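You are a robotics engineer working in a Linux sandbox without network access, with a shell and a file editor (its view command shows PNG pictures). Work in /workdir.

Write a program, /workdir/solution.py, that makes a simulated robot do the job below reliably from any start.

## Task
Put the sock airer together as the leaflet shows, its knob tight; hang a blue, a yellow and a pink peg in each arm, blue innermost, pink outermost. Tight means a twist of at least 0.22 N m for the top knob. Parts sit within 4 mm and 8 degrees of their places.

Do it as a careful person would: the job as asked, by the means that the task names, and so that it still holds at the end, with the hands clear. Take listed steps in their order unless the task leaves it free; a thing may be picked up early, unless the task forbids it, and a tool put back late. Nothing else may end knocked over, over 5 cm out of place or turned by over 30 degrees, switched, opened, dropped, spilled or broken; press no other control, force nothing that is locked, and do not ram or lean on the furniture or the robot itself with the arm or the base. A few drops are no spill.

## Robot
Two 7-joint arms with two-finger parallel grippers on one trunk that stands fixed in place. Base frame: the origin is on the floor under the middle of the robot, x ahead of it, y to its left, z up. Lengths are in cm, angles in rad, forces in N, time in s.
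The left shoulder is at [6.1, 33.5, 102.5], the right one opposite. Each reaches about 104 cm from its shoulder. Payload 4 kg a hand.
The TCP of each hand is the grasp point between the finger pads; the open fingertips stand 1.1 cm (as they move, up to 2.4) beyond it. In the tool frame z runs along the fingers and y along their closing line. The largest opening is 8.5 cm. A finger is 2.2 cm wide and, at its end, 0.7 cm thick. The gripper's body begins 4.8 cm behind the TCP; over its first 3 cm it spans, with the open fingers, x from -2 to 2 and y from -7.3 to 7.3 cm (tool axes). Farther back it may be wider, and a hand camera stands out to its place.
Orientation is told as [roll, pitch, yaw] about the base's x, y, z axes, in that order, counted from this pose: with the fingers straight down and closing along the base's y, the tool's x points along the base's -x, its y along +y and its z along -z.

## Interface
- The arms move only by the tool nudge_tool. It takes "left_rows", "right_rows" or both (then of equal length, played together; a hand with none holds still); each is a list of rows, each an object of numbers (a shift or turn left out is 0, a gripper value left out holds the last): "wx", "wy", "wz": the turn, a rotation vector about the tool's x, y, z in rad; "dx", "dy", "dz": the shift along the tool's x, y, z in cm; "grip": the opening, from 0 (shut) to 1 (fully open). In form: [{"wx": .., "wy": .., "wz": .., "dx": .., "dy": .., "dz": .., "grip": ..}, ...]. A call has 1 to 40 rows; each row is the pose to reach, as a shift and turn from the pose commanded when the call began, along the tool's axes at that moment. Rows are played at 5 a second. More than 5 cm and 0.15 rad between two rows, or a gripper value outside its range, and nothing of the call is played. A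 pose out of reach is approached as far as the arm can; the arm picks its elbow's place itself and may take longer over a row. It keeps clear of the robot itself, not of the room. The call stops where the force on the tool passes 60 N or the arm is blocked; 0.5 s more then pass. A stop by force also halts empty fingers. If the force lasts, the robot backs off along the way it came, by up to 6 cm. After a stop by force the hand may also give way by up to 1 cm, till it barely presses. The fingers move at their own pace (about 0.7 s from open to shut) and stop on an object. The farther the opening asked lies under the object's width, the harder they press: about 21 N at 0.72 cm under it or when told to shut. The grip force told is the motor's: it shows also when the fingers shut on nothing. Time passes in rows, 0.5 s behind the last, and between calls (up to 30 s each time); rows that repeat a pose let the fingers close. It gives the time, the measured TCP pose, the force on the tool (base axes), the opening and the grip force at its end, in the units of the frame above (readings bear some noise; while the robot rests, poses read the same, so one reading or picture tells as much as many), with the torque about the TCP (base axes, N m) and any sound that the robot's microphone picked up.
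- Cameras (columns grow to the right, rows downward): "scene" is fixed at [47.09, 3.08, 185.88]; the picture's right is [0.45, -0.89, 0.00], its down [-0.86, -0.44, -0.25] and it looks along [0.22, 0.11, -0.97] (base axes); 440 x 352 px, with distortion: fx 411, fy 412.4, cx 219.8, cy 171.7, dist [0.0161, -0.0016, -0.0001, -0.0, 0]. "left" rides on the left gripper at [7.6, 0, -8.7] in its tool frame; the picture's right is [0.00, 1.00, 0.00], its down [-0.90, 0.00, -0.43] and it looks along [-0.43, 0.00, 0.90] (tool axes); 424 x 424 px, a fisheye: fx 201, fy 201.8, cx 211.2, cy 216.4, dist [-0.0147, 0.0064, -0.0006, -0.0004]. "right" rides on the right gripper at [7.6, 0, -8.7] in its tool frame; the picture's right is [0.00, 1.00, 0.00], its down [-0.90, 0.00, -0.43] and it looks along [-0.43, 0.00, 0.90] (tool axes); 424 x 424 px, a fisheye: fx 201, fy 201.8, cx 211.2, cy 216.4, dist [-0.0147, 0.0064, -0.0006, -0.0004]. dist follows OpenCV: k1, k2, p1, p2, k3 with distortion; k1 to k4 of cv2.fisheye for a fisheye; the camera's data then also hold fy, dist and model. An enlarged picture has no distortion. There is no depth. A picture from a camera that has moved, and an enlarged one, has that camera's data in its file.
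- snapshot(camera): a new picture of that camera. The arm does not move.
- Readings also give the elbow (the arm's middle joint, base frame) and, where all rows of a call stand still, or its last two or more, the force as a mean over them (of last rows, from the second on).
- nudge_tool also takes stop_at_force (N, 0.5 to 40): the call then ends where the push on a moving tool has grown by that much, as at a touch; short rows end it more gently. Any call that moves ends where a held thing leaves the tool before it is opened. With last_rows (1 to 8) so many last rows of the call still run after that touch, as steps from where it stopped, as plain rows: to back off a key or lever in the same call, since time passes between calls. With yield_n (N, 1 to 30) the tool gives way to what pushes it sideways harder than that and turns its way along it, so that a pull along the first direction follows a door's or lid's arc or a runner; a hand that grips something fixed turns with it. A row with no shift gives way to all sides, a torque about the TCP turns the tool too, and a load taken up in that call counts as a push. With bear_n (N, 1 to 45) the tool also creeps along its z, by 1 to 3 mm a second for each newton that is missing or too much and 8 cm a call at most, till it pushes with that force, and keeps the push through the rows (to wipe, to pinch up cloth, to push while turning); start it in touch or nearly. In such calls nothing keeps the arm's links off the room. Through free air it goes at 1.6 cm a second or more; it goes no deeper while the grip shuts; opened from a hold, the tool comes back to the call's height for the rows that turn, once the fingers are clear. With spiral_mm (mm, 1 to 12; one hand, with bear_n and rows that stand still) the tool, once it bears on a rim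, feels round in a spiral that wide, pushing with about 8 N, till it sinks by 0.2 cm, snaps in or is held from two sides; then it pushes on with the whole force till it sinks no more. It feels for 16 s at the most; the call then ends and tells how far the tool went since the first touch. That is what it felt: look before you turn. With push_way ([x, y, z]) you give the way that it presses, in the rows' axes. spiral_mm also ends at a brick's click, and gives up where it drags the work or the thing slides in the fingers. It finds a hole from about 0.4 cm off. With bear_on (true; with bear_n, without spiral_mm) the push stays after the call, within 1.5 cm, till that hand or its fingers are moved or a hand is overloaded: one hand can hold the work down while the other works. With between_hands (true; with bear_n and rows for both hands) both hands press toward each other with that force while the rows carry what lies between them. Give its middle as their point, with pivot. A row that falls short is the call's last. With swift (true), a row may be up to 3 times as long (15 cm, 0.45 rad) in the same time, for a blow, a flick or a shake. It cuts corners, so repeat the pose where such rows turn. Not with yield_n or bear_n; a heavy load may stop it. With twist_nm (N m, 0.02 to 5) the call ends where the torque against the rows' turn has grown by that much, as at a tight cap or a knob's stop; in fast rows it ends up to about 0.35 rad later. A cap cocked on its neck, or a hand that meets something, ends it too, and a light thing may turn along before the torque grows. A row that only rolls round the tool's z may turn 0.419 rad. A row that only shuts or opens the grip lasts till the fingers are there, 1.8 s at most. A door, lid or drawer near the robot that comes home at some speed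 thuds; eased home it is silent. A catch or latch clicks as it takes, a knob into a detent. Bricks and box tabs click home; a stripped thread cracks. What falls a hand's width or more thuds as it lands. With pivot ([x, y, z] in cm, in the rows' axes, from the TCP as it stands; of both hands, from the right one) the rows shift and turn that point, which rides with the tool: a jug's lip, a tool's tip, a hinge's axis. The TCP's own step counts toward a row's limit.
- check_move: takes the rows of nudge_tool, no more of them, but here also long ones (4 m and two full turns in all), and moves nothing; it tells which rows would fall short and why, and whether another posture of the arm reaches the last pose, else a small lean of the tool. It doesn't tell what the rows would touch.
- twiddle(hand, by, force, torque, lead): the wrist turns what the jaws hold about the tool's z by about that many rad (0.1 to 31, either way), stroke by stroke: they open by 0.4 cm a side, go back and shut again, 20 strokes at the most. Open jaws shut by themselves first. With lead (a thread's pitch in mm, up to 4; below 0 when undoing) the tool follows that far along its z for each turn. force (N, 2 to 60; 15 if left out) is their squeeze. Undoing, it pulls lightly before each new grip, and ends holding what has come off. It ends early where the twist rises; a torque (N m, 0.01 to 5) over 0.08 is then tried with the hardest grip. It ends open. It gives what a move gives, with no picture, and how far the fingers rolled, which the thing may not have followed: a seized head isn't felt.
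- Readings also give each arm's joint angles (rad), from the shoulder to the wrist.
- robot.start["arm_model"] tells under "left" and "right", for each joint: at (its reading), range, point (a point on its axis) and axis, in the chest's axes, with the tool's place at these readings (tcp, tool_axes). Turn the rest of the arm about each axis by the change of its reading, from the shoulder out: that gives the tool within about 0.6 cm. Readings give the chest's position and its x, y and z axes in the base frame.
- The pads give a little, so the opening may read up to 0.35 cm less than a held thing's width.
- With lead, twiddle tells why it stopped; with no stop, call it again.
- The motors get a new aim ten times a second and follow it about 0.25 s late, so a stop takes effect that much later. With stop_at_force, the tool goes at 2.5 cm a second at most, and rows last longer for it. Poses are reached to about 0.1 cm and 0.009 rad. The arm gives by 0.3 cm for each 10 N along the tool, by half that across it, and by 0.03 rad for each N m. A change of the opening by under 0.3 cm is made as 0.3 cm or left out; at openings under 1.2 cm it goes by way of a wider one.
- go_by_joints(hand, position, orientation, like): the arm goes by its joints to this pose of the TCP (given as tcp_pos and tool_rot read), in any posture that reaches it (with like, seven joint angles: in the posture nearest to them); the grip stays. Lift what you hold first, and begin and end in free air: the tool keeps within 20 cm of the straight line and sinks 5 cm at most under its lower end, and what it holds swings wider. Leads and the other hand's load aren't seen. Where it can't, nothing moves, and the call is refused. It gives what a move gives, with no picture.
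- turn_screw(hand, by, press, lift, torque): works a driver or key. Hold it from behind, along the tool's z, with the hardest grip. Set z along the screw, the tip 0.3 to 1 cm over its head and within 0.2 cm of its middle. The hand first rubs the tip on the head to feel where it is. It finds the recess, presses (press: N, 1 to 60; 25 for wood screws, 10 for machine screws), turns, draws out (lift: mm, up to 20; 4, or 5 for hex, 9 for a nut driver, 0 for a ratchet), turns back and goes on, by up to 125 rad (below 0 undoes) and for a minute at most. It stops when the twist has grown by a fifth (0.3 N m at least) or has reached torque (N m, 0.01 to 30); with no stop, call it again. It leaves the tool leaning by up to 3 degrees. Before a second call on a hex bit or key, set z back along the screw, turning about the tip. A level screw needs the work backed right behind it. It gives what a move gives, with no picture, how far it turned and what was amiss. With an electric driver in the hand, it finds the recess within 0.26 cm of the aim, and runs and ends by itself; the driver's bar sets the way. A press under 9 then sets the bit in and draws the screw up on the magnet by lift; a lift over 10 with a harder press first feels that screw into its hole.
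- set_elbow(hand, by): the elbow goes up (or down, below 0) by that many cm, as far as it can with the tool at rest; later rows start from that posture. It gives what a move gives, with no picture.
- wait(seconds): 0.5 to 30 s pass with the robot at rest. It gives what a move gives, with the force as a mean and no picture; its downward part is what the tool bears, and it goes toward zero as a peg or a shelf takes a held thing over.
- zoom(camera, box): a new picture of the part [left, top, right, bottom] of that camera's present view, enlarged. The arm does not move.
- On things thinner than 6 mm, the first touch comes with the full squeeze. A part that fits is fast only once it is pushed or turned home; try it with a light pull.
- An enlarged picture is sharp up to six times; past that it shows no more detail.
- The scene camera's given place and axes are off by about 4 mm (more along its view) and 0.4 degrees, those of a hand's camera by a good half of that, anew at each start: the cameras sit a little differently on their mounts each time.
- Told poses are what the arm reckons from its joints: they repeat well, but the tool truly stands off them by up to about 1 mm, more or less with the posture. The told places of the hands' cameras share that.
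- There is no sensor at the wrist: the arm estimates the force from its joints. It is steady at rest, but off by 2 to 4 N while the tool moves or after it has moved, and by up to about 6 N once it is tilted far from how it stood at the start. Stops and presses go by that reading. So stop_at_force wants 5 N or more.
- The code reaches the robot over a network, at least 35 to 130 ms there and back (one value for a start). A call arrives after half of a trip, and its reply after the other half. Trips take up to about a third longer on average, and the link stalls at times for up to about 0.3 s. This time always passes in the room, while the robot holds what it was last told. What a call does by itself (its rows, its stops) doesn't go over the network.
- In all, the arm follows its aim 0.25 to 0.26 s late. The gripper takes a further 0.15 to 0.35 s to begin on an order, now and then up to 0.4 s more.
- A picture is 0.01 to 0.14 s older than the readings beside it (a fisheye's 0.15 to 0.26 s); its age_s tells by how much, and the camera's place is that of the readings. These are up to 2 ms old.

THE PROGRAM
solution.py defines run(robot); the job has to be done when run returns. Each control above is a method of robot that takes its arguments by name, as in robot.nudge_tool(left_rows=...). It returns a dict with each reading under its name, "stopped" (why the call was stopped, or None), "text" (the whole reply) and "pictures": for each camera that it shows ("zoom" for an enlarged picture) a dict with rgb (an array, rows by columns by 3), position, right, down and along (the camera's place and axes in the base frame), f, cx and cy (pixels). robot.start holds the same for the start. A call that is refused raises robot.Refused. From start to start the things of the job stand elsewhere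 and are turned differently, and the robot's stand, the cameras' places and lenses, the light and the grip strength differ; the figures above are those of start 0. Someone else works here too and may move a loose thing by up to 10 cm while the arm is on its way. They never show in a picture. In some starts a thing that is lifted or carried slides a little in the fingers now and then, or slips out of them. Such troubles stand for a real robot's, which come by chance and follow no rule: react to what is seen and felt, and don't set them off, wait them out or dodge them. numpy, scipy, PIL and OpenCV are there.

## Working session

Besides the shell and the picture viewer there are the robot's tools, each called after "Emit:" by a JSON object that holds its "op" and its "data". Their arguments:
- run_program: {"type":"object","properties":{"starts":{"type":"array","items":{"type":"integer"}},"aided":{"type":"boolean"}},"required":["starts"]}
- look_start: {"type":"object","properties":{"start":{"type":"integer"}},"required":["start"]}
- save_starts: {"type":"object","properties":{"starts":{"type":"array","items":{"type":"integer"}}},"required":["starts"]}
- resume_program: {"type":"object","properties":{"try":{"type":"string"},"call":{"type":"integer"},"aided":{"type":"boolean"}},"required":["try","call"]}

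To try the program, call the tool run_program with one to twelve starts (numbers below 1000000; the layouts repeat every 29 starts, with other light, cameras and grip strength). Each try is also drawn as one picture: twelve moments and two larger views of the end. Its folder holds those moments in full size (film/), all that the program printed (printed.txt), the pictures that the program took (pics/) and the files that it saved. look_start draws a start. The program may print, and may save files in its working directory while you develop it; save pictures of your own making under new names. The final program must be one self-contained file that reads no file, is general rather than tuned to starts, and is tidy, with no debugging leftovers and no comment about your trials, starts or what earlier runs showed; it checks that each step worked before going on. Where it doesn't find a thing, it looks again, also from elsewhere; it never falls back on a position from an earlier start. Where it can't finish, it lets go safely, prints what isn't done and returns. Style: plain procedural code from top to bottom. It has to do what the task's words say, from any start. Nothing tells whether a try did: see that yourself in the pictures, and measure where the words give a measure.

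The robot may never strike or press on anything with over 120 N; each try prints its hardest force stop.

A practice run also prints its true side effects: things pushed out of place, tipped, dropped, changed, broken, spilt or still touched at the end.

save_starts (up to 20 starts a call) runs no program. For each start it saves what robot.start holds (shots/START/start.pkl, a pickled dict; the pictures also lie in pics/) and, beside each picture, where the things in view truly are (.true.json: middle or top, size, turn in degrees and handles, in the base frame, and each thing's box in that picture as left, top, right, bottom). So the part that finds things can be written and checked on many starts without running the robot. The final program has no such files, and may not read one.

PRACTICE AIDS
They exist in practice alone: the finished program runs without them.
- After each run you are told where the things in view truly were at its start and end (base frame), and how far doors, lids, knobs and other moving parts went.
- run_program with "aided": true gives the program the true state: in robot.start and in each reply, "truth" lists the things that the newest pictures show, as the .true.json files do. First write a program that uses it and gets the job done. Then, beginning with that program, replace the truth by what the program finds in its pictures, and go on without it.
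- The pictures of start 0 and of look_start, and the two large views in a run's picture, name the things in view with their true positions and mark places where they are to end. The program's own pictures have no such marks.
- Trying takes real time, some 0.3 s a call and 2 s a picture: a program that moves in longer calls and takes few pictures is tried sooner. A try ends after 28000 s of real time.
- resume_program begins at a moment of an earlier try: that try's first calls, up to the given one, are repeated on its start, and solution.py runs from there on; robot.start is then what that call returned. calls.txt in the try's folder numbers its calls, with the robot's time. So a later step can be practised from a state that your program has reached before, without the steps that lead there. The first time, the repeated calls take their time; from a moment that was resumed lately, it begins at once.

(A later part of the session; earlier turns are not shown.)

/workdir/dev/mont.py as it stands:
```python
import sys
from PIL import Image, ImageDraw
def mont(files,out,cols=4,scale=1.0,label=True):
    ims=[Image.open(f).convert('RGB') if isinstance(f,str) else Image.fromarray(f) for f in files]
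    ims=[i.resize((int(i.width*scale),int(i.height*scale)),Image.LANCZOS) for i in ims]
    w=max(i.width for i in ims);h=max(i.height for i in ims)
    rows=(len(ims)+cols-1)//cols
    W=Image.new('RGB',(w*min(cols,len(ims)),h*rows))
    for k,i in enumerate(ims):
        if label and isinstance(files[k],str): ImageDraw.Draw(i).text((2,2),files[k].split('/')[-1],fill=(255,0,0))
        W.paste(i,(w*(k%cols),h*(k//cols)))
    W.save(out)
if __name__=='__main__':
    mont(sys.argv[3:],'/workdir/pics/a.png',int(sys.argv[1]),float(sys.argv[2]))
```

View /workdir/pics/a.png

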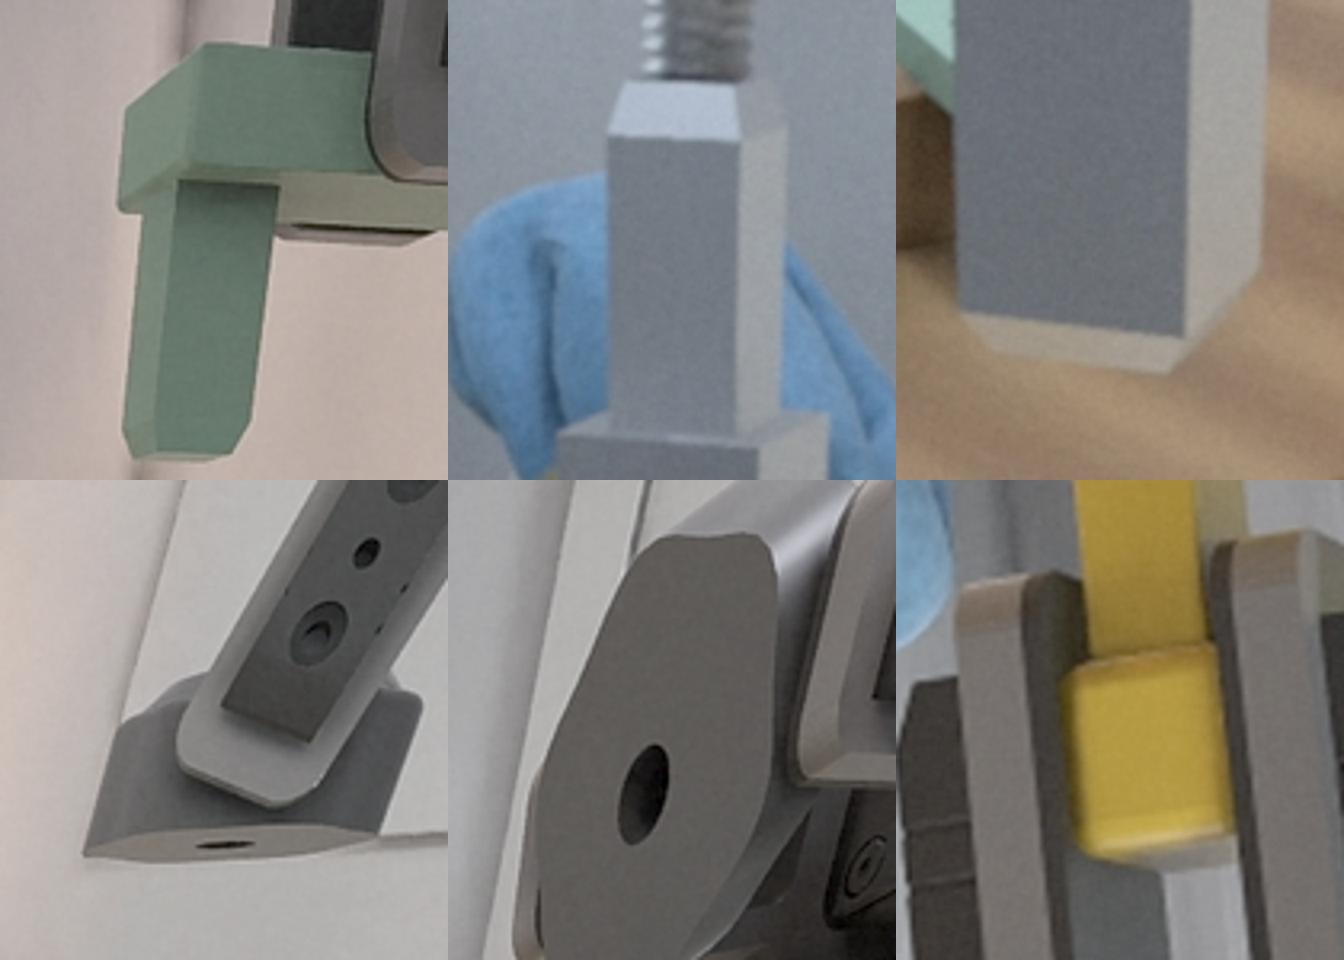

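```bash
cd /workdir; ls; ls dev src runs; cat src/00_head.py src/10_models.py src/20_fit.py
```

```text
dev
pics
runs
shots
solution.py
src
start0
dev:
dims.py
kin_test.py
lib.py
meas.py
mont.py
tab.py
x1.py
x2.py
x3.py
x4.py
x_base.py
zshow.py

runs:
003_start0
004_start0
005_start0
006_start1
007_start1
008_start1

src:
00_head.py
10_models.py
20_fit.py
"""Builds the sock airer: post, hub, four arms, knob, then the blue, yellow and pink pegs.

Parts are found by colour in the scene camera and measured by fitting their edges in the
hand cameras. Lengths are in cm; a pose is a 4 x 4 matrix in the base frame.
"""
import itertools

import cv2
import numpy as np
from scipy.spatial.transform import Rotation

HANDS = ("left", "right")
OTHER = {"left": "right", "right": "left"}
X, Y, Z = np.eye(3)
DOWN = np.diag([-1.0, 1.0, -1.0])
DEG = np.pi / 180

# What is known of the robot and of the things on the table.
state = {}


class Setback(Exception):
    """A step did not work; the caller looks again and tries anew."""


# ---------------------------------------------------------------- geometry

def unit(v):
    v = np.asarray(v, float)
    return v / (np.linalg.norm(v, axis=-1, keepdims=True) + 1e-12)


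def length(v):
    return np.linalg.norm(v, axis=-1)


def turn(vector):
    return cv2.Rodrigues(np.asarray(vector, float))[0]


def turn_vector(rotation):
    return Rotation.from_matrix(rotation).as_rotvec()


def turn_onto(a, b):
    """The shortest turn, as a vector, that takes direction a to direction b."""
    axis = np.cross(a, b)
    return unit(axis) * np.arctan2(length(axis), a @ b)


def pose(position=(0, 0, 0), rotation=np.eye(3)):
    result = np.eye(4)
    result[:3, :3] = rotation
    result[:3, 3] = position
    return result


def spin(angle):
    return pose(rotation=turn(Z * angle))


def inverse(poses):
    return np.linalg.inv(poses)


def shifted(poses, offset):
    result = np.array(poses)
    result[..., :3, 3] += offset
    return result


def apply(frame, points):
    return np.asarray(points, float) @ frame[:3, :3].T + frame[:3, 3]


def blend(a, b, share):
    rotation = a[:3, :3] @ turn(share * turn_vector(a[:3, :3].T @ b[:3, :3]))
    return pose(a[:3, 3] + share * (b[:3, 3] - a[:3, 3]), rotation)


def apart(a, b):
    """Distance and angle between two poses."""
    cosine = (np.trace(a[:3, :3].T @ b[:3, :3]) - 1) / 2
    return length(a[:3, 3] - b[:3, 3]), np.arccos(np.clip(cosine, -1, 1))


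def boxes(*spans):
    """Boxes from (x0, x1, y0, y1, z0, z1); each is a row of middle, half sizes and axes."""
    spans = np.array(spans, float).reshape(-1, 3, 2)
    half = np.abs(spans[..., 1] - spans[..., 0]) / 2
    return np.c_[spans.mean(2), half, np.tile(np.eye(3).ravel(), (len(spans), 1))]


def placed(frame, solids):
    axes = solids[:, 6:].reshape(-1, 3, 3) @ frame[:3, :3].T
    return np.c_[apply(frame, solids[:, :3]), solids[:, 3:6], axes.reshape(-1, 9)]


def corners(solids):
    signs = np.array(list(itertools.product((-1, 1), repeat=3)))
    return solids[:, None, :3] + (signs * solids[:, None, 3:6]) @ solids[:, 6:].reshape(-1, 3, 3)


def clearance(first, second, enough=4.0):
    """The least gap between two sets of boxes, by separating axes; below 0 where they overlap."""
    if not len(first) or not len(second):
        return enough
    offsets = first[:, None, :3] - second[None, :, :3]
    local = np.einsum("jak,ijk->ija", second[:, 6:].reshape(-1, 3, 3), offsets)
    rough = length(np.maximum(np.abs(local) - second[:, 3:6], 0)) - length(first[:, None, 3:6])
    i, j = np.nonzero(rough < enough)
    if not len(i):
        return enough
    a, b = first[i, 6:].reshape(-1, 3, 3), second[j, 6:].reshape(-1, 3, 3)
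    crossed = unit(np.cross(a[:, :, None], b[:, None]).reshape(-1, 9, 3))
    axes = np.concatenate([a, b, crossed], 1)
    gaps = np.abs(axes @ offsets[i, j, :, None])
    gaps -= np.abs(axes @ a.transpose(0, 2, 1)) @ first[i, 3:6, None]
    gaps -= np.abs(axes @ b.transpose(0, 2, 1)) @ second[j, 3:6, None]
    return min(gaps.max(1).min(), enough)


def hidden(points, eye, solids):
    """Which of the points have a box between them and the eye."""
    if not len(solids) or not len(points):
        return np.zeros(len(points), bool)
    axes = solids[:, 6:].reshape(-1, 3, 3).transpose(0, 2, 1)
    start = (points[None] - solids[:, None, :3]) @ axes
    way = (eye - points)[None] @ axes + 1e-9
    reach = solids[:, None, 3:6] / np.abs(way)
    enter = (-start / way - reach).max(2)
    leave = (-start / way + reach).min(2)
    return ((enter < leave) & (leave > 0) & (enter < 1)).any(0)


# ---------------------------------------------------------------- shapes of the parts

def rectangle(half_x, half_y, z, x=0.0, y=0.0):
    return np.array([(1, -1, 0), (1, 1, 0), (-1, 1, 0), (-1, -1, 0)]) * (half_x, half_y, 0) + (x, y, z)


def circle(radius, z, count=24, lobes=0.0):
    angles = (np.arange(count) + 0.5) * 2 * np.pi / count
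    radii = radius + lobes * np.cos(6 * angles)
    return np.c_[radii * np.cos(angles), radii * np.sin(angles), np.full(count, z)]


def edge(start, end, face_a, face_b, rounding):
    """Samples of one edge; each is a row of point, direction, both faces' normals and rounding."""
    size = length(end - start)
    count = max(int(round(4.5 * size ** 0.65)), 1) if size > 0.6 else 1
    points = start + (end - start) * ((np.arange(count) + 0.8) / (count + 0.6))[:, None]
    return np.c_[points, np.tile(np.r_[unit(end - start), face_a, face_b, rounding], (count, 1))]


def loft(rings, rounding=0.0, ribs=True, skip=()):
    """The edges of a body that joins the rings, lowest first, less the rings in skip."""
    rings = np.array(rings)
    nexts = np.roll(rings, -1, 1)
    walls = unit(np.cross(nexts[:-1] - rings[:-1], rings[1:] - rings[:-1]))
    faces = np.concatenate([[walls[0] * 0 - Z], walls, [walls[0] * 0 + Z]])
    edges = []
    for level, corner in np.ndindex(rings.shape[:2]):
        here = rings[level, corner]
        if level not in skip:
            edges.append(edge(here, nexts[level, corner], *faces[level:level + 2, corner], rounding))
        if ribs and level < len(walls):
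            sides = walls[level, corner - 1], walls[level, corner]
            edges.append(edge(here, rings[level + 1, corner], *sides, rounding))
    return np.concatenate(edges)


def rim(ring, face):
    """The edges of a hole's mouth."""
    return np.concatenate([edge(a, b, face, unit(np.cross(Z, b - a)), 0.0)
                           for a, b in zip(ring, np.roll(ring, -1, 0))])


def block(half_x, half_y, low, high, rounding=0.0, x=0.0, y=0.0, skip=()):
    rings = [rectangle(half_x - rounding, half_y - rounding, z, x, y) for z in (low + rounding, high - rounding)]
    return loft(rings, rounding, skip=skip)


# ---------------------------------------------------------------- measuring in pictures

def project(view, points):
    local = (points - view["pose"][:3, 3]) @ view["pose"][:3, :3]
    return local[..., :2] / np.maximum(local[..., 2:], 0.1) * view["f"] + view["centre"]


def sample(image, pixels):
    pixels = pixels.astype(np.float32)
    return cv2.remap(image, pixels[..., 0], pixels[..., 1], cv2.INTER_LINEAR, borderMode=cv2.BORDER_REPLICATE)


def in_picture(view, pixels, margin=2):
    return ((pixels > margin) & (pixels < np.array(view["rgb"].shape[1::-1]) - 1 - margin)).all(-1)


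def visible_edges(model, where, view):
    """Edge samples that the view shows: points on the part, pixels, outward normals, outline flags."""
    eye = apply(inverse(where), view["pose"][:3, 3])
    points, along, face_a, face_b, rounding = np.split(model["edges"], [3, 6, 9, 12], 1)
    sight = unit(eye - points)
    facing = np.sort(np.c_[(face_a * sight).sum(1), (face_b * sight).sum(1)], 1)
    outline = facing[:, 0] < 0
    outward = unit(np.cross(along, sight))
    outward *= np.where((outward * (face_a + face_b)).sum(1, keepdims=True) < 0, -1, 1)
    points = points + rounding * np.where(outline[:, None], outward, unit(face_a + face_b))
    keep = (facing[:, 1] > 0) & (outline | (rounding[:, 0] < 0.11) & (facing[:, 0] > 0.12))
    keep &= length(np.cross(along, sight)) > 0.1
    pixels = project(view, apply(where, points))
    keep &= in_picture(view, pixels)
    keep[keep] = ~hidden(points[keep], eye, model["core"])
    keep[keep] = ~hidden(apply(where, points[keep]), view["pose"][:3, 3], view["blockers"])
    points, pixels = points[keep], pixels[keep]
    tangent = unit(project(view, apply(where, points + 0.01 * along[keep])) - pixels)
    normals = np.c_[-tangent[:, 1], tangent[:, 0]]
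    beyond = project(view, apply(where, points + 0.01 * outward[keep])) - pixels
    return points, pixels, normals * np.sign((normals * beyond).sum(1, keepdims=True)), outline[keep]


def nearest_edges(image, pixels, normals, reach):
    """For each pixel, how far along its normal the likeliest image edge lies, and its strength."""
    step = 0.5 if reach < 5 else 1.0
    offsets = np.arange(-reach - 2, reach + 2.1, step)
    line = pixels[:, None] + offsets[:, None] * normals[:, None]
    aside = np.c_[-normals[:, 1], normals[:, 0]][:, None]
    profile = sum(sample(image, line + k * aside) for k in (-2, 0, 2)) / 3
    slope = length(profile[:, 2:] - profile[:, :-2]) / (2 * step)
    left, peak, right = slope[:, :-2], slope[:, 1:-1], slope[:, 2:]
    strength = peak ** 2 / (peak ** 2 + 9) * ((peak >= left) & (peak > right))
    liking = strength * np.sqrt(peak) * np.exp(-(1.5 * offsets[2:-2] / reach) ** 2)
    best = np.arange(len(pixels)), liking.argmax(1)
    between = (right - left)[best] / (2 * np.maximum((2 * peak - left - right)[best], 1e-3))
    return offsets[2:-2][best[1]] + step * np.clip(between, -1, 1), strength[best]


def nudged(where, change):
    return where @ pose(change[:3], turn(change[3:]))


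def fit(model, start, views, slack, reaches=(10, 6, 4, 2.5, 2), expected=None):
    """Moves the model onto the edges in the views; gives its pose and the share of edges found.

    slack tells how far it may be from the expected pose: three shifts and three turns in its own axes.
    """
    where = start
    expected = start if expected is None else expected
    firmness = np.diag(1 / np.square(slack))
    support = 0.0
    for reach in reaches:
        rows, offsets, strengths = [], [], []
        for view in views:
            points, pixels, normals, _ = visible_edges(model, where, view)
            if len(points) < 8:
                continue
            slopes = [project(view, apply(where, points + 0.001 * axis)) - pixels for axis in np.eye(3)]
            by_shift = np.stack([(slope * normals).sum(1) for slope in slopes], 1) * 1000
            rows.append(np.c_[by_shift, np.cross(points, by_shift)])
            offset, strength = nearest_edges(view["rgb"], pixels, normals, reach)
            offsets.append(offset)
            strengths.append(strength)
        if not rows:
            return where, 0.0
        rows, offsets, strengths = map(np.concatenate, (rows, offsets, strengths))
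        back = inverse(where) @ expected
        pull = firmness @ np.r_[back[:3, 3], turn_vector(back[:3, :3])]
        change = np.zeros(6)
        for scale in (0.8, 0.4, 0.25, 0.25):
            weights = strengths / (1 + ((offsets - rows @ change) / (scale * reach)) ** 2) ** 2 * 2 / reach
            change = np.linalg.solve((rows.T * weights) @ rows + firmness, (rows.T * weights) @ offsets + pull)
        where = nudged(where, change)
        support = np.mean(strengths * np.exp(-((offsets - rows @ change) / 1.5) ** 2))
    return where, support
```

```bash
cd /workdir; cat dev/lib.py dev/dims.py dev/x_base.py dev/kin_test.py
```

```text
import glob,pickle,sys,time,json
import numpy as np
np.set_printoptions(precision=3,suppress=True,linewidth=170)
for _f in sorted(glob.glob('/workdir/src/[0-9]*.py')):
    exec(compile(open(_f).read(),_f,'exec'))
sys.path.insert(0,'/workdir/dev')
from mont import mont
def zp(n): return pickle.load(open(glob.glob(f'/workdir/runs/{n}*')[0]+'/z.pkl','rb'))
def asview(p):
    return dict(rgb=cv2.GaussianBlur(p['rgb'].astype('f4'),(0,0),0.8),raw=p['rgb'],pose=pose(p['position'],Rotation.from_matrix(np.array([p['right'],p['down'],p['along']]).T).as_matrix()),f=p['f'],centre=np.array([p['cx'],p['cy']]),blockers=np.zeros((0,15)))
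def draw(view,items,s=2,gamma=0.8):
    im=cv2.resize((255*(np.clip(view.get('raw',view['rgb']),0,255)/255.)**gamma).astype('u1'),None,fx=s,fy=s,interpolation=cv2.INTER_CUBIC)
    for k,(model,T) in enumerate(items):
        _,px,n,o=visible_edges(model,T,view)
        for u,oo in zip(px,o): cv2.circle(im,tuple(np.round(((u+.5)*s-.5)*16).astype(int)),int(9*s),[(255,0,0),(0,0,255),(0,255,255)][k%3],-1,cv2.LINE_AA,4)
    return im
def tpose(t): return pose(t['centre'],turn(Z*t['yaw']*DEG))
from lib import *
def core(b,s=.09):
    b=b.copy(); b[:,3:6]-=s; return b
def arm(d):
    e=[block(6.8,1.1,-d['t']/2,d['t']/2,d['r'])]
    e+=[rim(rectangle(d['sl']/2,d['sw']/2,s*d['t']/2,x),s*Z) for x in (d['s0'],d['s0']+3.5,d['s0']+7) for s in (-1,1)]
    z=-d['t']/2-d['tl']; h=d['tw']/2
    e+=[loft([rectangle(h-d['c'],h-d['c'],z,d['tx']),rectangle(h,h,z+d['ch'],d['tx']),rectangle(h,h,-d['t']/2,d['tx'])],skip=(2,))]
    return dict(edges=np.concatenate(e),core=core(boxes((-6.8,6.8,-1.1,1.1,-.4,.4),(-6.6,-5.6,-.5,.5,-2.4,0)),.04))
def hub(d):
    e=[block(2.8,2.8,-d['h']/2,d['h']/2)]+[rim(rectangle(h,h,s*d['h']/2,x,y),s*Z) for s in(-1,1) for x,y,h in [(0,0,d['c']/2),(d['p'],0,d['o']/2),(-d['p'],0,d['o']/2),(0,d['p'],d['o']/2),(0,-d['p'],d['o']/2)]]
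    return dict(edges=np.concatenate(e),core=core(boxes((-2.8,2.8,-2.8,2.8,-1.1,1.1)),.04))
def post(d):
    e=[loft([rectangle(.8-d['c'],.8-d['c'],0),rectangle(.8,.8,d['ch']),rectangle(.8,.8,13.5)]),loft([rectangle(d['w']/2,d['w']/2,13.5),rectangle(d['w']/2,d['w']/2,d['z1']),rectangle(d['w2']/2,d['w2']/2,d['z2'])],skip=(0,)),
      loft([rectangle(.001,.001,d['z2']+.1),rectangle(.001,.001,d['top']-.15)],d['r'],skip=(0,1)),loft([circle(d['r'],d['top']-.1,12),circle(d['r2'],d['top'],12)],ribs=False,skip=(0,))]
    return dict(edges=np.concatenate(e),core=core(boxes((-.8,.8,-.8,.8,0.2,13.5),(-.5,.5,-.5,.5,13,15.3),(-.32,.32,-.32,.32,15,17.8)),.04))
def foot(d):
    e=[block(d['b']/2,d['b']/2,2.2,5.2,d['br'],skip=(0,)),rim(rectangle(d['h']/2,d['h']/2,5.2),Z),loft([circle(7.5-d['r'],d['r'],96),circle(7.5-d['r'],d['t']-d['r'],96)],d['r'],ribs=False)]
    return dict(edges=np.concatenate(e),core=core(boxes((-1.6,1.6,-1.6,1.6,0,5.2)),.04))
def peg(d):
    e=[block(1,.7,-d['h'],0,d['r']),loft([rectangle(d['tip']/2,d['t']/2,-d['l']),rectangle(d['w']/2,d['t']/2,-d['l']+d['tl']),rectangle(d['w']/2,d['t']/2,-d['h'])],skip=(1,2))]
    return dict(edges=np.concatenate(e),core=core(boxes((-1,1,-.7,.7,-1.6,0),(-.7,.7,-.45,.45,-5,0))))
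def knob(d):
    a=(np.arange(72)+.5)*2*np.pi/72; r=d['r']+d['l']*np.cos(6*a)+d['l2']*np.cos(12*a)+d['l3']*np.cos(18*a)
    ring=lambda z,i:np.c_[(r-i)*np.cos(a),(r-i)*np.sin(a),a*0+z]
    e=[loft([ring(0,0),ring(1,0)],ribs=False,skip=(1,)),loft([ring(0,.15),ring(d['h']-.15,.15)],.15,skip=(0,))]
    return dict(edges=np.concatenate(e),core=boxes((-1.3,1.3,-1.9,1.9,0.1,d['h'])))
def joint(make,d,free,groups,slack=[2,2,2,.2,.2,.2]):
    d=dict(d); Ts=[]
    for T,vs in groups:
        rng=np.random.default_rng(0)
        Ts.append(max((fit(make(d),nudged(T,np.r_[rng.normal(size=3)*.2,0,0,rng.normal()*.03]),vs,slack,(25,15,10,6,4,2.5,2)) for k in range(14)),key=lambda r:r[1])[0])
    for it in range(8):
        m=make(d); A=[];b=[];w=[]; n=len(groups)
        for g,(T,(_,vs)) in enumerate(zip(Ts,groups)):
            for v in vs:
                P,px,nr,_=visible_edges(m,T,v); off,st=nearest_edges(v['rgb'],px,nr,6 if it<4 else 2.5)
                J=np.zeros((len(P),6*n+len(free)))
                s=np.stack([((project(v,apply(T,P+.001*a))-px)*nr).sum(1) for a in np.eye(3)],1)*1000
                J[:,6*g:6*g+6]=np.c_[s,np.cross(P,s)]
                for k,f in enumerate(free):
                    P2,px2,_,_=visible_edges(make({**d,f:d[f]+1e-4}),T,v)
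                    dd=px2[None]-px[:,None]; j=length(dd).argmin(1); dd=dd[np.arange(len(px)),j]
                    J[:,6*n+k]=np.where(length(dd)<.05,(dd*nr).sum(1)*1e4,0)
                A.append(J);b.append(off);w.append(st/(1+(off/(3 if it<4 else 1))**2))
        A,b,w=map(np.concatenate,(A,b,w)); H=(A.T*w)@A+np.diag([1]*(6*n)+[100]*len(free)); x=np.linalg.solve(H,(A.T*w)@b)
        Ts=[nudged(T,x[6*g:6*g+6]) for g,T in enumerate(Ts)]
        for k,f in enumerate(free): d[f]+=x[6*n+k]
    sd=np.sqrt(np.diag(np.linalg.inv(H)))[6*n:]
    print(make.__name__,{f:'%.3f(%.3f)'%(d[f],s) for f,s in zip(free,sd)})
    out=[]
    for T,(_,vs) in zip(Ts,groups):
        T,s=fit(make(d),T,vs,slack,(2,2)); print('  ',T[:3,3],Rotation.from_matrix(T[:3,:3]).as_euler('xyz',degrees=True).round(2),'%.2f'%s); out+=[draw(v,[(make(d),T)],1) for v in vs]
    return out
z3,z4,z7,z8=zp('003'),zp('004'),zp('007'),zp('008')
P=lambda c,y:pose(c,turn(Z*y*DEG)); V=lambda z,n:[asview(z[n])]
o=[]
o+=joint(hub,dict(h=2.2,c=1.03,o=1.07,p=1.9),'hcop',[(P([78.1,-11.7,74],-5),V(z4,'hub')),(P([80.3,-11.8,74],-82),V(z7,'hub')),(P([78.4,-11.8,74],-5),V(z3,'hub')),(P([78.4,-11.8,74],-5),V(z3,'all'))])[:1]
d=dict(t=.8,r=.04,sl=1.5,sw=1,s0=-1.8,tl=2,tw=1,c=.12,ch=.25,tx=-6.1)
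o+=joint(arm,d,list(d),[(P([65,-14.4,75.7],-92),V(z7,'arm')),(P([54.3,4.3,96.3],-135),V(z7,'tenon')+V(z7,'arm_side')),(P([67.5,47.7,75.7],-87),V(z3,'hand2')),(P([54.3,4.3,92.3],-135),V(z7,'arm_over'))])[:2]
d=dict(c=.15,ch=.3,w=1,z1=15.3,z2=15.7,w2=.75,top=17.9,r=.37,r2=.3)
o+=joint(post,d,list(d),[(P([60.1,10,74.2],-45),V(z7,'post_top')),(P([60.1,10,83.4],-45),V(z7,'post_bottom')),(P([83.2,40.8,72.9],-87),V(z4,'post_top')+V(z4,'post_all')),(P([60.1,10,74.2],-45),V(z7,'post_top2'))],[2,2,2,.02,.02,.1])
d=dict(b=3.2,br=.08,h=1.64,r=.4,t=1.8)
o+=joint(foot,d,list(d),[(P([72,19.1,72],10),V(z4,'socket')+V(z4,'foot')),(P([72,19.1,72],10),V(z4,'socket2')+V(z4,'foot2')),(P([60.1,10,72],-45),V(z7,'socket')+V(z7,'foot'))])[1:4]
d=dict(h=1.6,r=.2,tip=1.1,t=.9,w=1.4,l=6,tl=1)
o+=joint(peg,d,['h','r','tip','t','w','tl'],[(P([60.4,42.5,78.9],-87),V(z4,'peg_rack')),(P([60.4,42.5,78.9],-87),V(z4,'peg_rack2')),(P([60.45,42.6,89.7],-87),V(z4,'peg_hand')),(P([60,15,94.6],-90),V(z4,'peg_side')),(P([60,15,94.7],0),V(z4,'peg_front'))],[2,2,2,.02,.02,.1])
d=dict(r=2.17,l=.1,l2=0.02,l3=0,h=1.7)
o+=joint(knob,d,['l','l2','l3','h'],[(P([75.25,-26.5,72.9],0),V(z8,'k1')),(P([75.2,-26.5,72.9],0),V(z8,'k2')),(P([52.1,-5,95.4],10),V(z8,'k_side'))],[2,2,2,.02,.02,.1])
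mont(o,'pics/a.png',5,.9)
import numpy as np, cv2, pickle, time
from scipy.spatial.transform import Rotation as Rot
DOWN=np.diag([-1.,1,-1])
S={}
def unit(v):
    v=np.asarray(v,float); return v/np.linalg.norm(v)
def rv(v): return cv2.Rodrigues(np.asarray(v,float))[0]
def logr(R): return Rot.from_matrix(R).as_rotvec()
def pose(p=(0,0,0),R=None):
    T=np.eye(4); T[:3,3]=p
    if R is not None: T[:3,:3]=R
    return T
inv=np.linalg.inv
def note(r):
    if 'left_tcp_pos' in r: S['r']=r
    return r
def tcp(h):
    r=S['r']; return pose(r[h+'_tcp_pos'],Rot.from_euler('xyz',r[h+'_tool_rot']).as_matrix()@DOWN)
def row(D,grip=None):
    w=logr(D[:3,:3]); d=D[:3,3]
    r=dict(zip(['wx','wy','wz','dx','dy','dz'],map(float,[*w,*d])))
    if grip is not None: r['grip']=float(grip)
    return r
def between(A,B,s):
    return pose(A[:3,3]*(1-s)+B[:3,3]*s,A[:3,:3]@rv(s*logr(A[:3,:3].T@B[:3,:3])))
def rep(h,tag=''):
    r=S['r']; print(tag,'t',r['clock'],'p',r[h+'_tcp_pos'],r[h+'_tool_rot'],'F',r[h+'_force'],'M',r[h+'_wrist_torque'],'op',r[h+'_opening'],r[h+'_gripper_force'],'q',r[h+'_joint angles'],r['stopped'],[ (k,v) for k,v in r.items() if not k.startswith(('left','right','chest','truth','pict','text','clock','stopped','arm_model'))])
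def move(h,B,step=4.,turn=.12,hold=0,tag='',**kw):
    A=tcp(h); n=int(max(np.linalg.norm(B[:3,3]-A[:3,3])/step,np.linalg.norm(logr(A[:3,:3].T@B[:3,:3]))/turn))+1
    rows=[row(inv(A)@between(A,B,(k+1)/n)) for k in range(n)]
    rows+=rows[-1:]*hold
    t=time.time()
    r=note(S['robot'].nudge_tool(**{h+'_rows':rows[:40]},**kw))
    C=tcp(h)
    print('err',(C[:3,3]-B[:3,3]).round(2),logr(C[:3,:3]@B[:3,:3].T).round(3),'real %.1f'%(time.time()-t),end=' '); rep(h,tag)
    return r
def grip(h,w,**kw):
    r=note(S['robot'].nudge_tool(**{h+'_rows':[{'grip':w/8.5}]},**kw)); rep(h,'grip %.2f'%w); return r
def tool(p,yaw=0,lean=0):
    """yaw about base z (deg); lean (deg) about tool y, fingers pointing away from the camera side"""
    return pose(p,rv([0,0,np.radians(yaw)])@rv([0,-np.radians(lean),0])@DOWN)
def campose(p): return pose(p['position'],np.array([p['right'],p['down'],p['along']]).T)
def begin(robot):
    S['robot']=robot; note(robot.wait(seconds=.5)); S['pics']={}; S['lens']={}; S['mount']={}
    for c in ['scene','left','right']:
        p=robot.start['pictures'].get(c) or robot.snapshot(camera=c)['pictures'][c]
        S['lens'][c]=p
        S['mount'][c]=campose(p) if c=='scene' else inv(tcp(c))@campose(p)
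def rawpix(c,P):
    L=S['lens'][c]; C=S['mount'][c] if c=='scene' else tcp(c)@S['mount'][c]
    q=(np.asarray(P,float)-C[:3,3])@C[:3,:3]
    r=np.hypot(q[0],q[1])+1e-9
    k=np.arctan2(r,q[2])/r if c!='scene' else 1/q[2]
    return np.array([L['cx']+L['f']*k*q[0],L['cy']+L['fy']*k*q[1]]),np.linalg.norm(q)
def zoom(c,P,rad,name):
    u,d=rawpix(c,P); s=max(S['lens'][c]['f']*np.arctan(rad/d),30)
    H,W=S['lens'][c]['rgb'].shape[:2]
    box=[int(max(u[0]-s,0)),int(max(u[1]-s,0)),int(min(u[0]+s,W)),int(min(u[1]+s,H))]
    r=S['robot'].zoom(camera=c,box=box); p=dict(r['pictures']['zoom']); p['cam']=c; p['truth']=r.get('truth')
    p['tcp']={h:tcp(h) for h in ['left','right']}; p['read']={k:v for k,v in S['r'].items() if k not in('pictures','truth')}
    S['pics'][name]=p; pickle.dump(S['pics'],open('z.pkl','wb')); return p
def snap(c,name):
    r=S['robot'].snapshot(camera=c); p=dict(r['pictures'][c]); p['cam']=c; p['truth']=r.get('truth'); p['tcp']={h:tcp(h) for h in ['left','right']}
    S['pics'][name]=p; pickle.dump(S['pics'],open('z.pkl','wb')); return p
def shift(T,d):
    T=T.copy(); T[:3,3]+=d; return T
def cmd(h):
    return S.setdefault('cmd',{}).setdefault(h,tcp(h))
def resync(h):
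    S.setdefault('cmd',{})[h]=tcp(h)
def mv(h,*W,step=4.,turn=.12,hold=0,tag='',**kw):
    A=cmd(h); path=[]
    for B in W:
        n=int(max(np.linalg.norm(B[:3,3]-A[:3,3])/step,np.linalg.norm(logr(A[:3,:3].T@B[:3,:3]))/turn))+1
        path+=[between(A,B,(k+1)/n) for k in range(n)]; A=B
    path+=path[-1:]*hold; t=time.time()
    while path:
        part,path=path[:40],path[40:]
        r=note(S['robot'].nudge_tool(**{h+'_rows':[row(inv(cmd(h))@P) for P in part]},**kw)); S['cmd'][h]=part[-1]
        if r['stopped']: break
    C=tcp(h)
    if r['stopped'] or 'bear_n' in kw: resync(h)
    if tag or r['stopped'] or np.linalg.norm(C[:3,3]-B[:3,3])>.2:
        print('err',(C[:3,3]-B[:3,3]).round(2),logr(C[:3,:3]@B[:3,:3].T).round(3),'real %.1f'%(time.time()-t),end=' '); rep(h,tag)
    return r
def settle(h):
    note(S['robot'].wait(seconds=1.)); print('cmd off',(cmd(h)[:3,3]-tcp(h)[:3,3]).round(2)); resync(h)
def truth(name,cam='scene'):
    r=S['robot'].snapshot(camera=cam); T=[t for t in r['truth'] if name in t['name']]
    print('TRUE',[(t['name'],t['centre'],t['yaw'],t['tilt']) for t in T]); return T
def tp(t): return pose(t['centre'],rv([0,0,np.radians(t['yaw'])]))
def up(T,z): return shift(T,[0,0,z])
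def down_way(h): return [float(x) for x in cmd(h)[:3,:3].T@[0,0,-1]]
import sys,re,pickle,time; sys.path.insert(0,'dev')
from x_base import *
np.set_printoptions(precision=3,suppress=True,linewidth=170)
s=pickle.load(open('shots/0/start.pkl','rb'))
M={}
for h in ['left','right']:
    m=s['arm_model'][h]; c=np.array(s['chest position'])
    M[h]=dict(at=np.array(m['at']),rng=np.array(m['range']),pt=np.array(m['point'])+c,ax=np.array([unit(a) for a in m['axis']]),T=pose(np.array(m['tcp'])+c,np.array(m['tool_axes']).T))
def fk(h,q):
    m=M[h]; R=np.eye(3); t=np.zeros(3); P=[];A=[]
    for i in range(7):
        P.append(R@m['pt'][i]+t); A.append(R@m['ax'][i])
        R=R@rv(m['ax'][i]*(q[i]-m['at'][i])); t=P[-1]-R@m['pt'][i]
    return pose(t,R)@m['T'],np.array(P),np.array(A)
def ik(h,q,T,its=20):
    q=q.copy()
    for _ in range(its):
        F,P,A=fk(h,q); e=np.r_[(T[:3,3]-F[:3,3])/100,logr(T[:3,:3]@F[:3,:3].T)]
        if abs(e).max()<1e-4: break
        J=np.r_[np.cross(A,F[:3,3]-P).T/100,A.T]
        q=np.clip(q+J.T@np.linalg.solve(J@J.T+1e-4*np.eye(6),e),*M[h]['rng'].T)
    return q
for h in M:
    T,P,A=fk(h,np.zeros(7)); print(h,P.round(1).tolist(),A.round(2).tolist(),T[:3].round(2).tolist())
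q={h:np.array(s[h+'_joint angles']) for h in M}
for l in open('runs/004_start0/printed.txt'):
    if not l.startswith('err'): continue
    qq=np.array(eval(re.search(r'q (\[.*?\])',l)[1])); p=np.array(eval(re.search(r' p (\[.*?\])',l)[1]))
    h='left' if p[1]>10 else 'right'
    A=fk(h,q[h])[0]; B=fk(h,qq)[0]; x=q[h]
    for k in range(30): x=ik(h,x,between(A,B,(k+1)/30))
    print(h,(B[:3,3]-p),qq,x-qq); q[h]=qq
```

```bash
cd /workdir; time python3 dev/dims.py
```

```text
hub {'h': '2.205(0.015)', 'c': '1.017(0.009)', 'o': '1.058(0.004)', 'p': '1.899(0.003)'}
   [ 78.093 -11.669  74.02 ] [ 0.33 -0.23 -4.78] 0.96
   [ 80.007 -11.821  73.847] [ -0.24  -0.19 -82.31] 0.96
   [ 78.468 -11.843  74.087] [-3.59 -0.69 -5.25] 0.91
   [ 79.714 -12.169  70.671] [  0.54 -11.84  -3.78] 0.95
arm {'t': '0.799(0.011)', 'r': '0.010(0.019)', 'sl': '1.482(0.016)', 'sw': '0.997(0.018)', 's0': '-1.847(0.013)', 'tl': '2.010(0.017)', 'tw': '1.059(0.011)', 'c': '0.116(0.035)', 'ch': '0.261(0.017)', 'tx': '-6.146(0.012)'}
   [ 64.898 -14.623  75.704] [  0.06  -0.07 -92.33] 0.94
   [54.666  3.962 96.151] [  -0.19    0.3  -135.63] 0.79
   [67.943 47.743 75.101] [  0.52   0.71 -86.31] 0.91
   [54.29   4.705 93.624] [  -5.17   -1.09 -136.1 ] 0.53
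post {'c': '0.207(0.030)', 'ch': '0.304(0.018)', 'w': '0.988(0.006)', 'z1': '15.290(0.013)', 'z2': '15.672(0.016)', 'w2': '0.790(0.011)', 'top': '17.902(0.022)', 'r': '0.378(0.003)', 'r2': '0.298(0.005)'}
   [60.111  9.982 73.969] [  0.31  -0.1  -46.12] 0.80
   [60.005  9.733 83.108] [ -1.3   -0.94 -45.11] 0.92
   [84.539 40.567 72.58 ] [ -1.58  -0.54 -84.02] 0.62
   [59.804  9.854 74.638] [ -1.37  -0.11 -45.15] 0.74
foot {'b': '3.158(0.008)', 'br': '0.016(0.015)', 'h': '1.665(0.006)', 'r': '0.622(0.045)', 't': '1.836(0.020)'}
   [72.106 19.12  71.811] [ 0.73  0.87 10.59] 0.69
   [72.181 19.069 71.806] [-0.09 -0.27 10.35] 0.84
   [59.895 10.081 71.822] [ -0.26   0.08 -45.3 ] 0.86
peg {'h': '1.530(0.040)', 'r': '0.289(0.031)', 'tip': '1.070(0.029)', 't': '0.912(0.006)', 'w': '1.413(0.008)', 'tl': '0.932(0.065)'}
   [60.496 42.552 78.696] [  1.9   -0.06 -87.63] 0.70
   [60.265 42.549 78.656] [  0.    -3.85 -86.29] 0.89
   [60.368 42.102 88.612] [ -0.17   1.37 -87.91] 0.74
   [60.183 15.005 94.492] [ -0.25   0.16 -91.02] 0.72
   [60.328 15.565 94.492] [ 1.78 -0.41 -0.58] 0.69
knob {'l': '0.096(0.003)', 'l2': '0.005(0.004)', 'l3': '0.001(0.004)', 'h': '1.680(0.038)'}
   [ 74.945 -26.486  71.278] [-0.07 -0.12 -4.4 ] 0.81
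   [ 75.015 -26.556  71.671] [-0.72  1.3  -4.39] 0.70
   [53.123 -7.724 95.54 ] [ 0.4  -0.12 -2.93] 0.83
real	0m17.927s
user	0m17.668s
sys	0m0.276s
```

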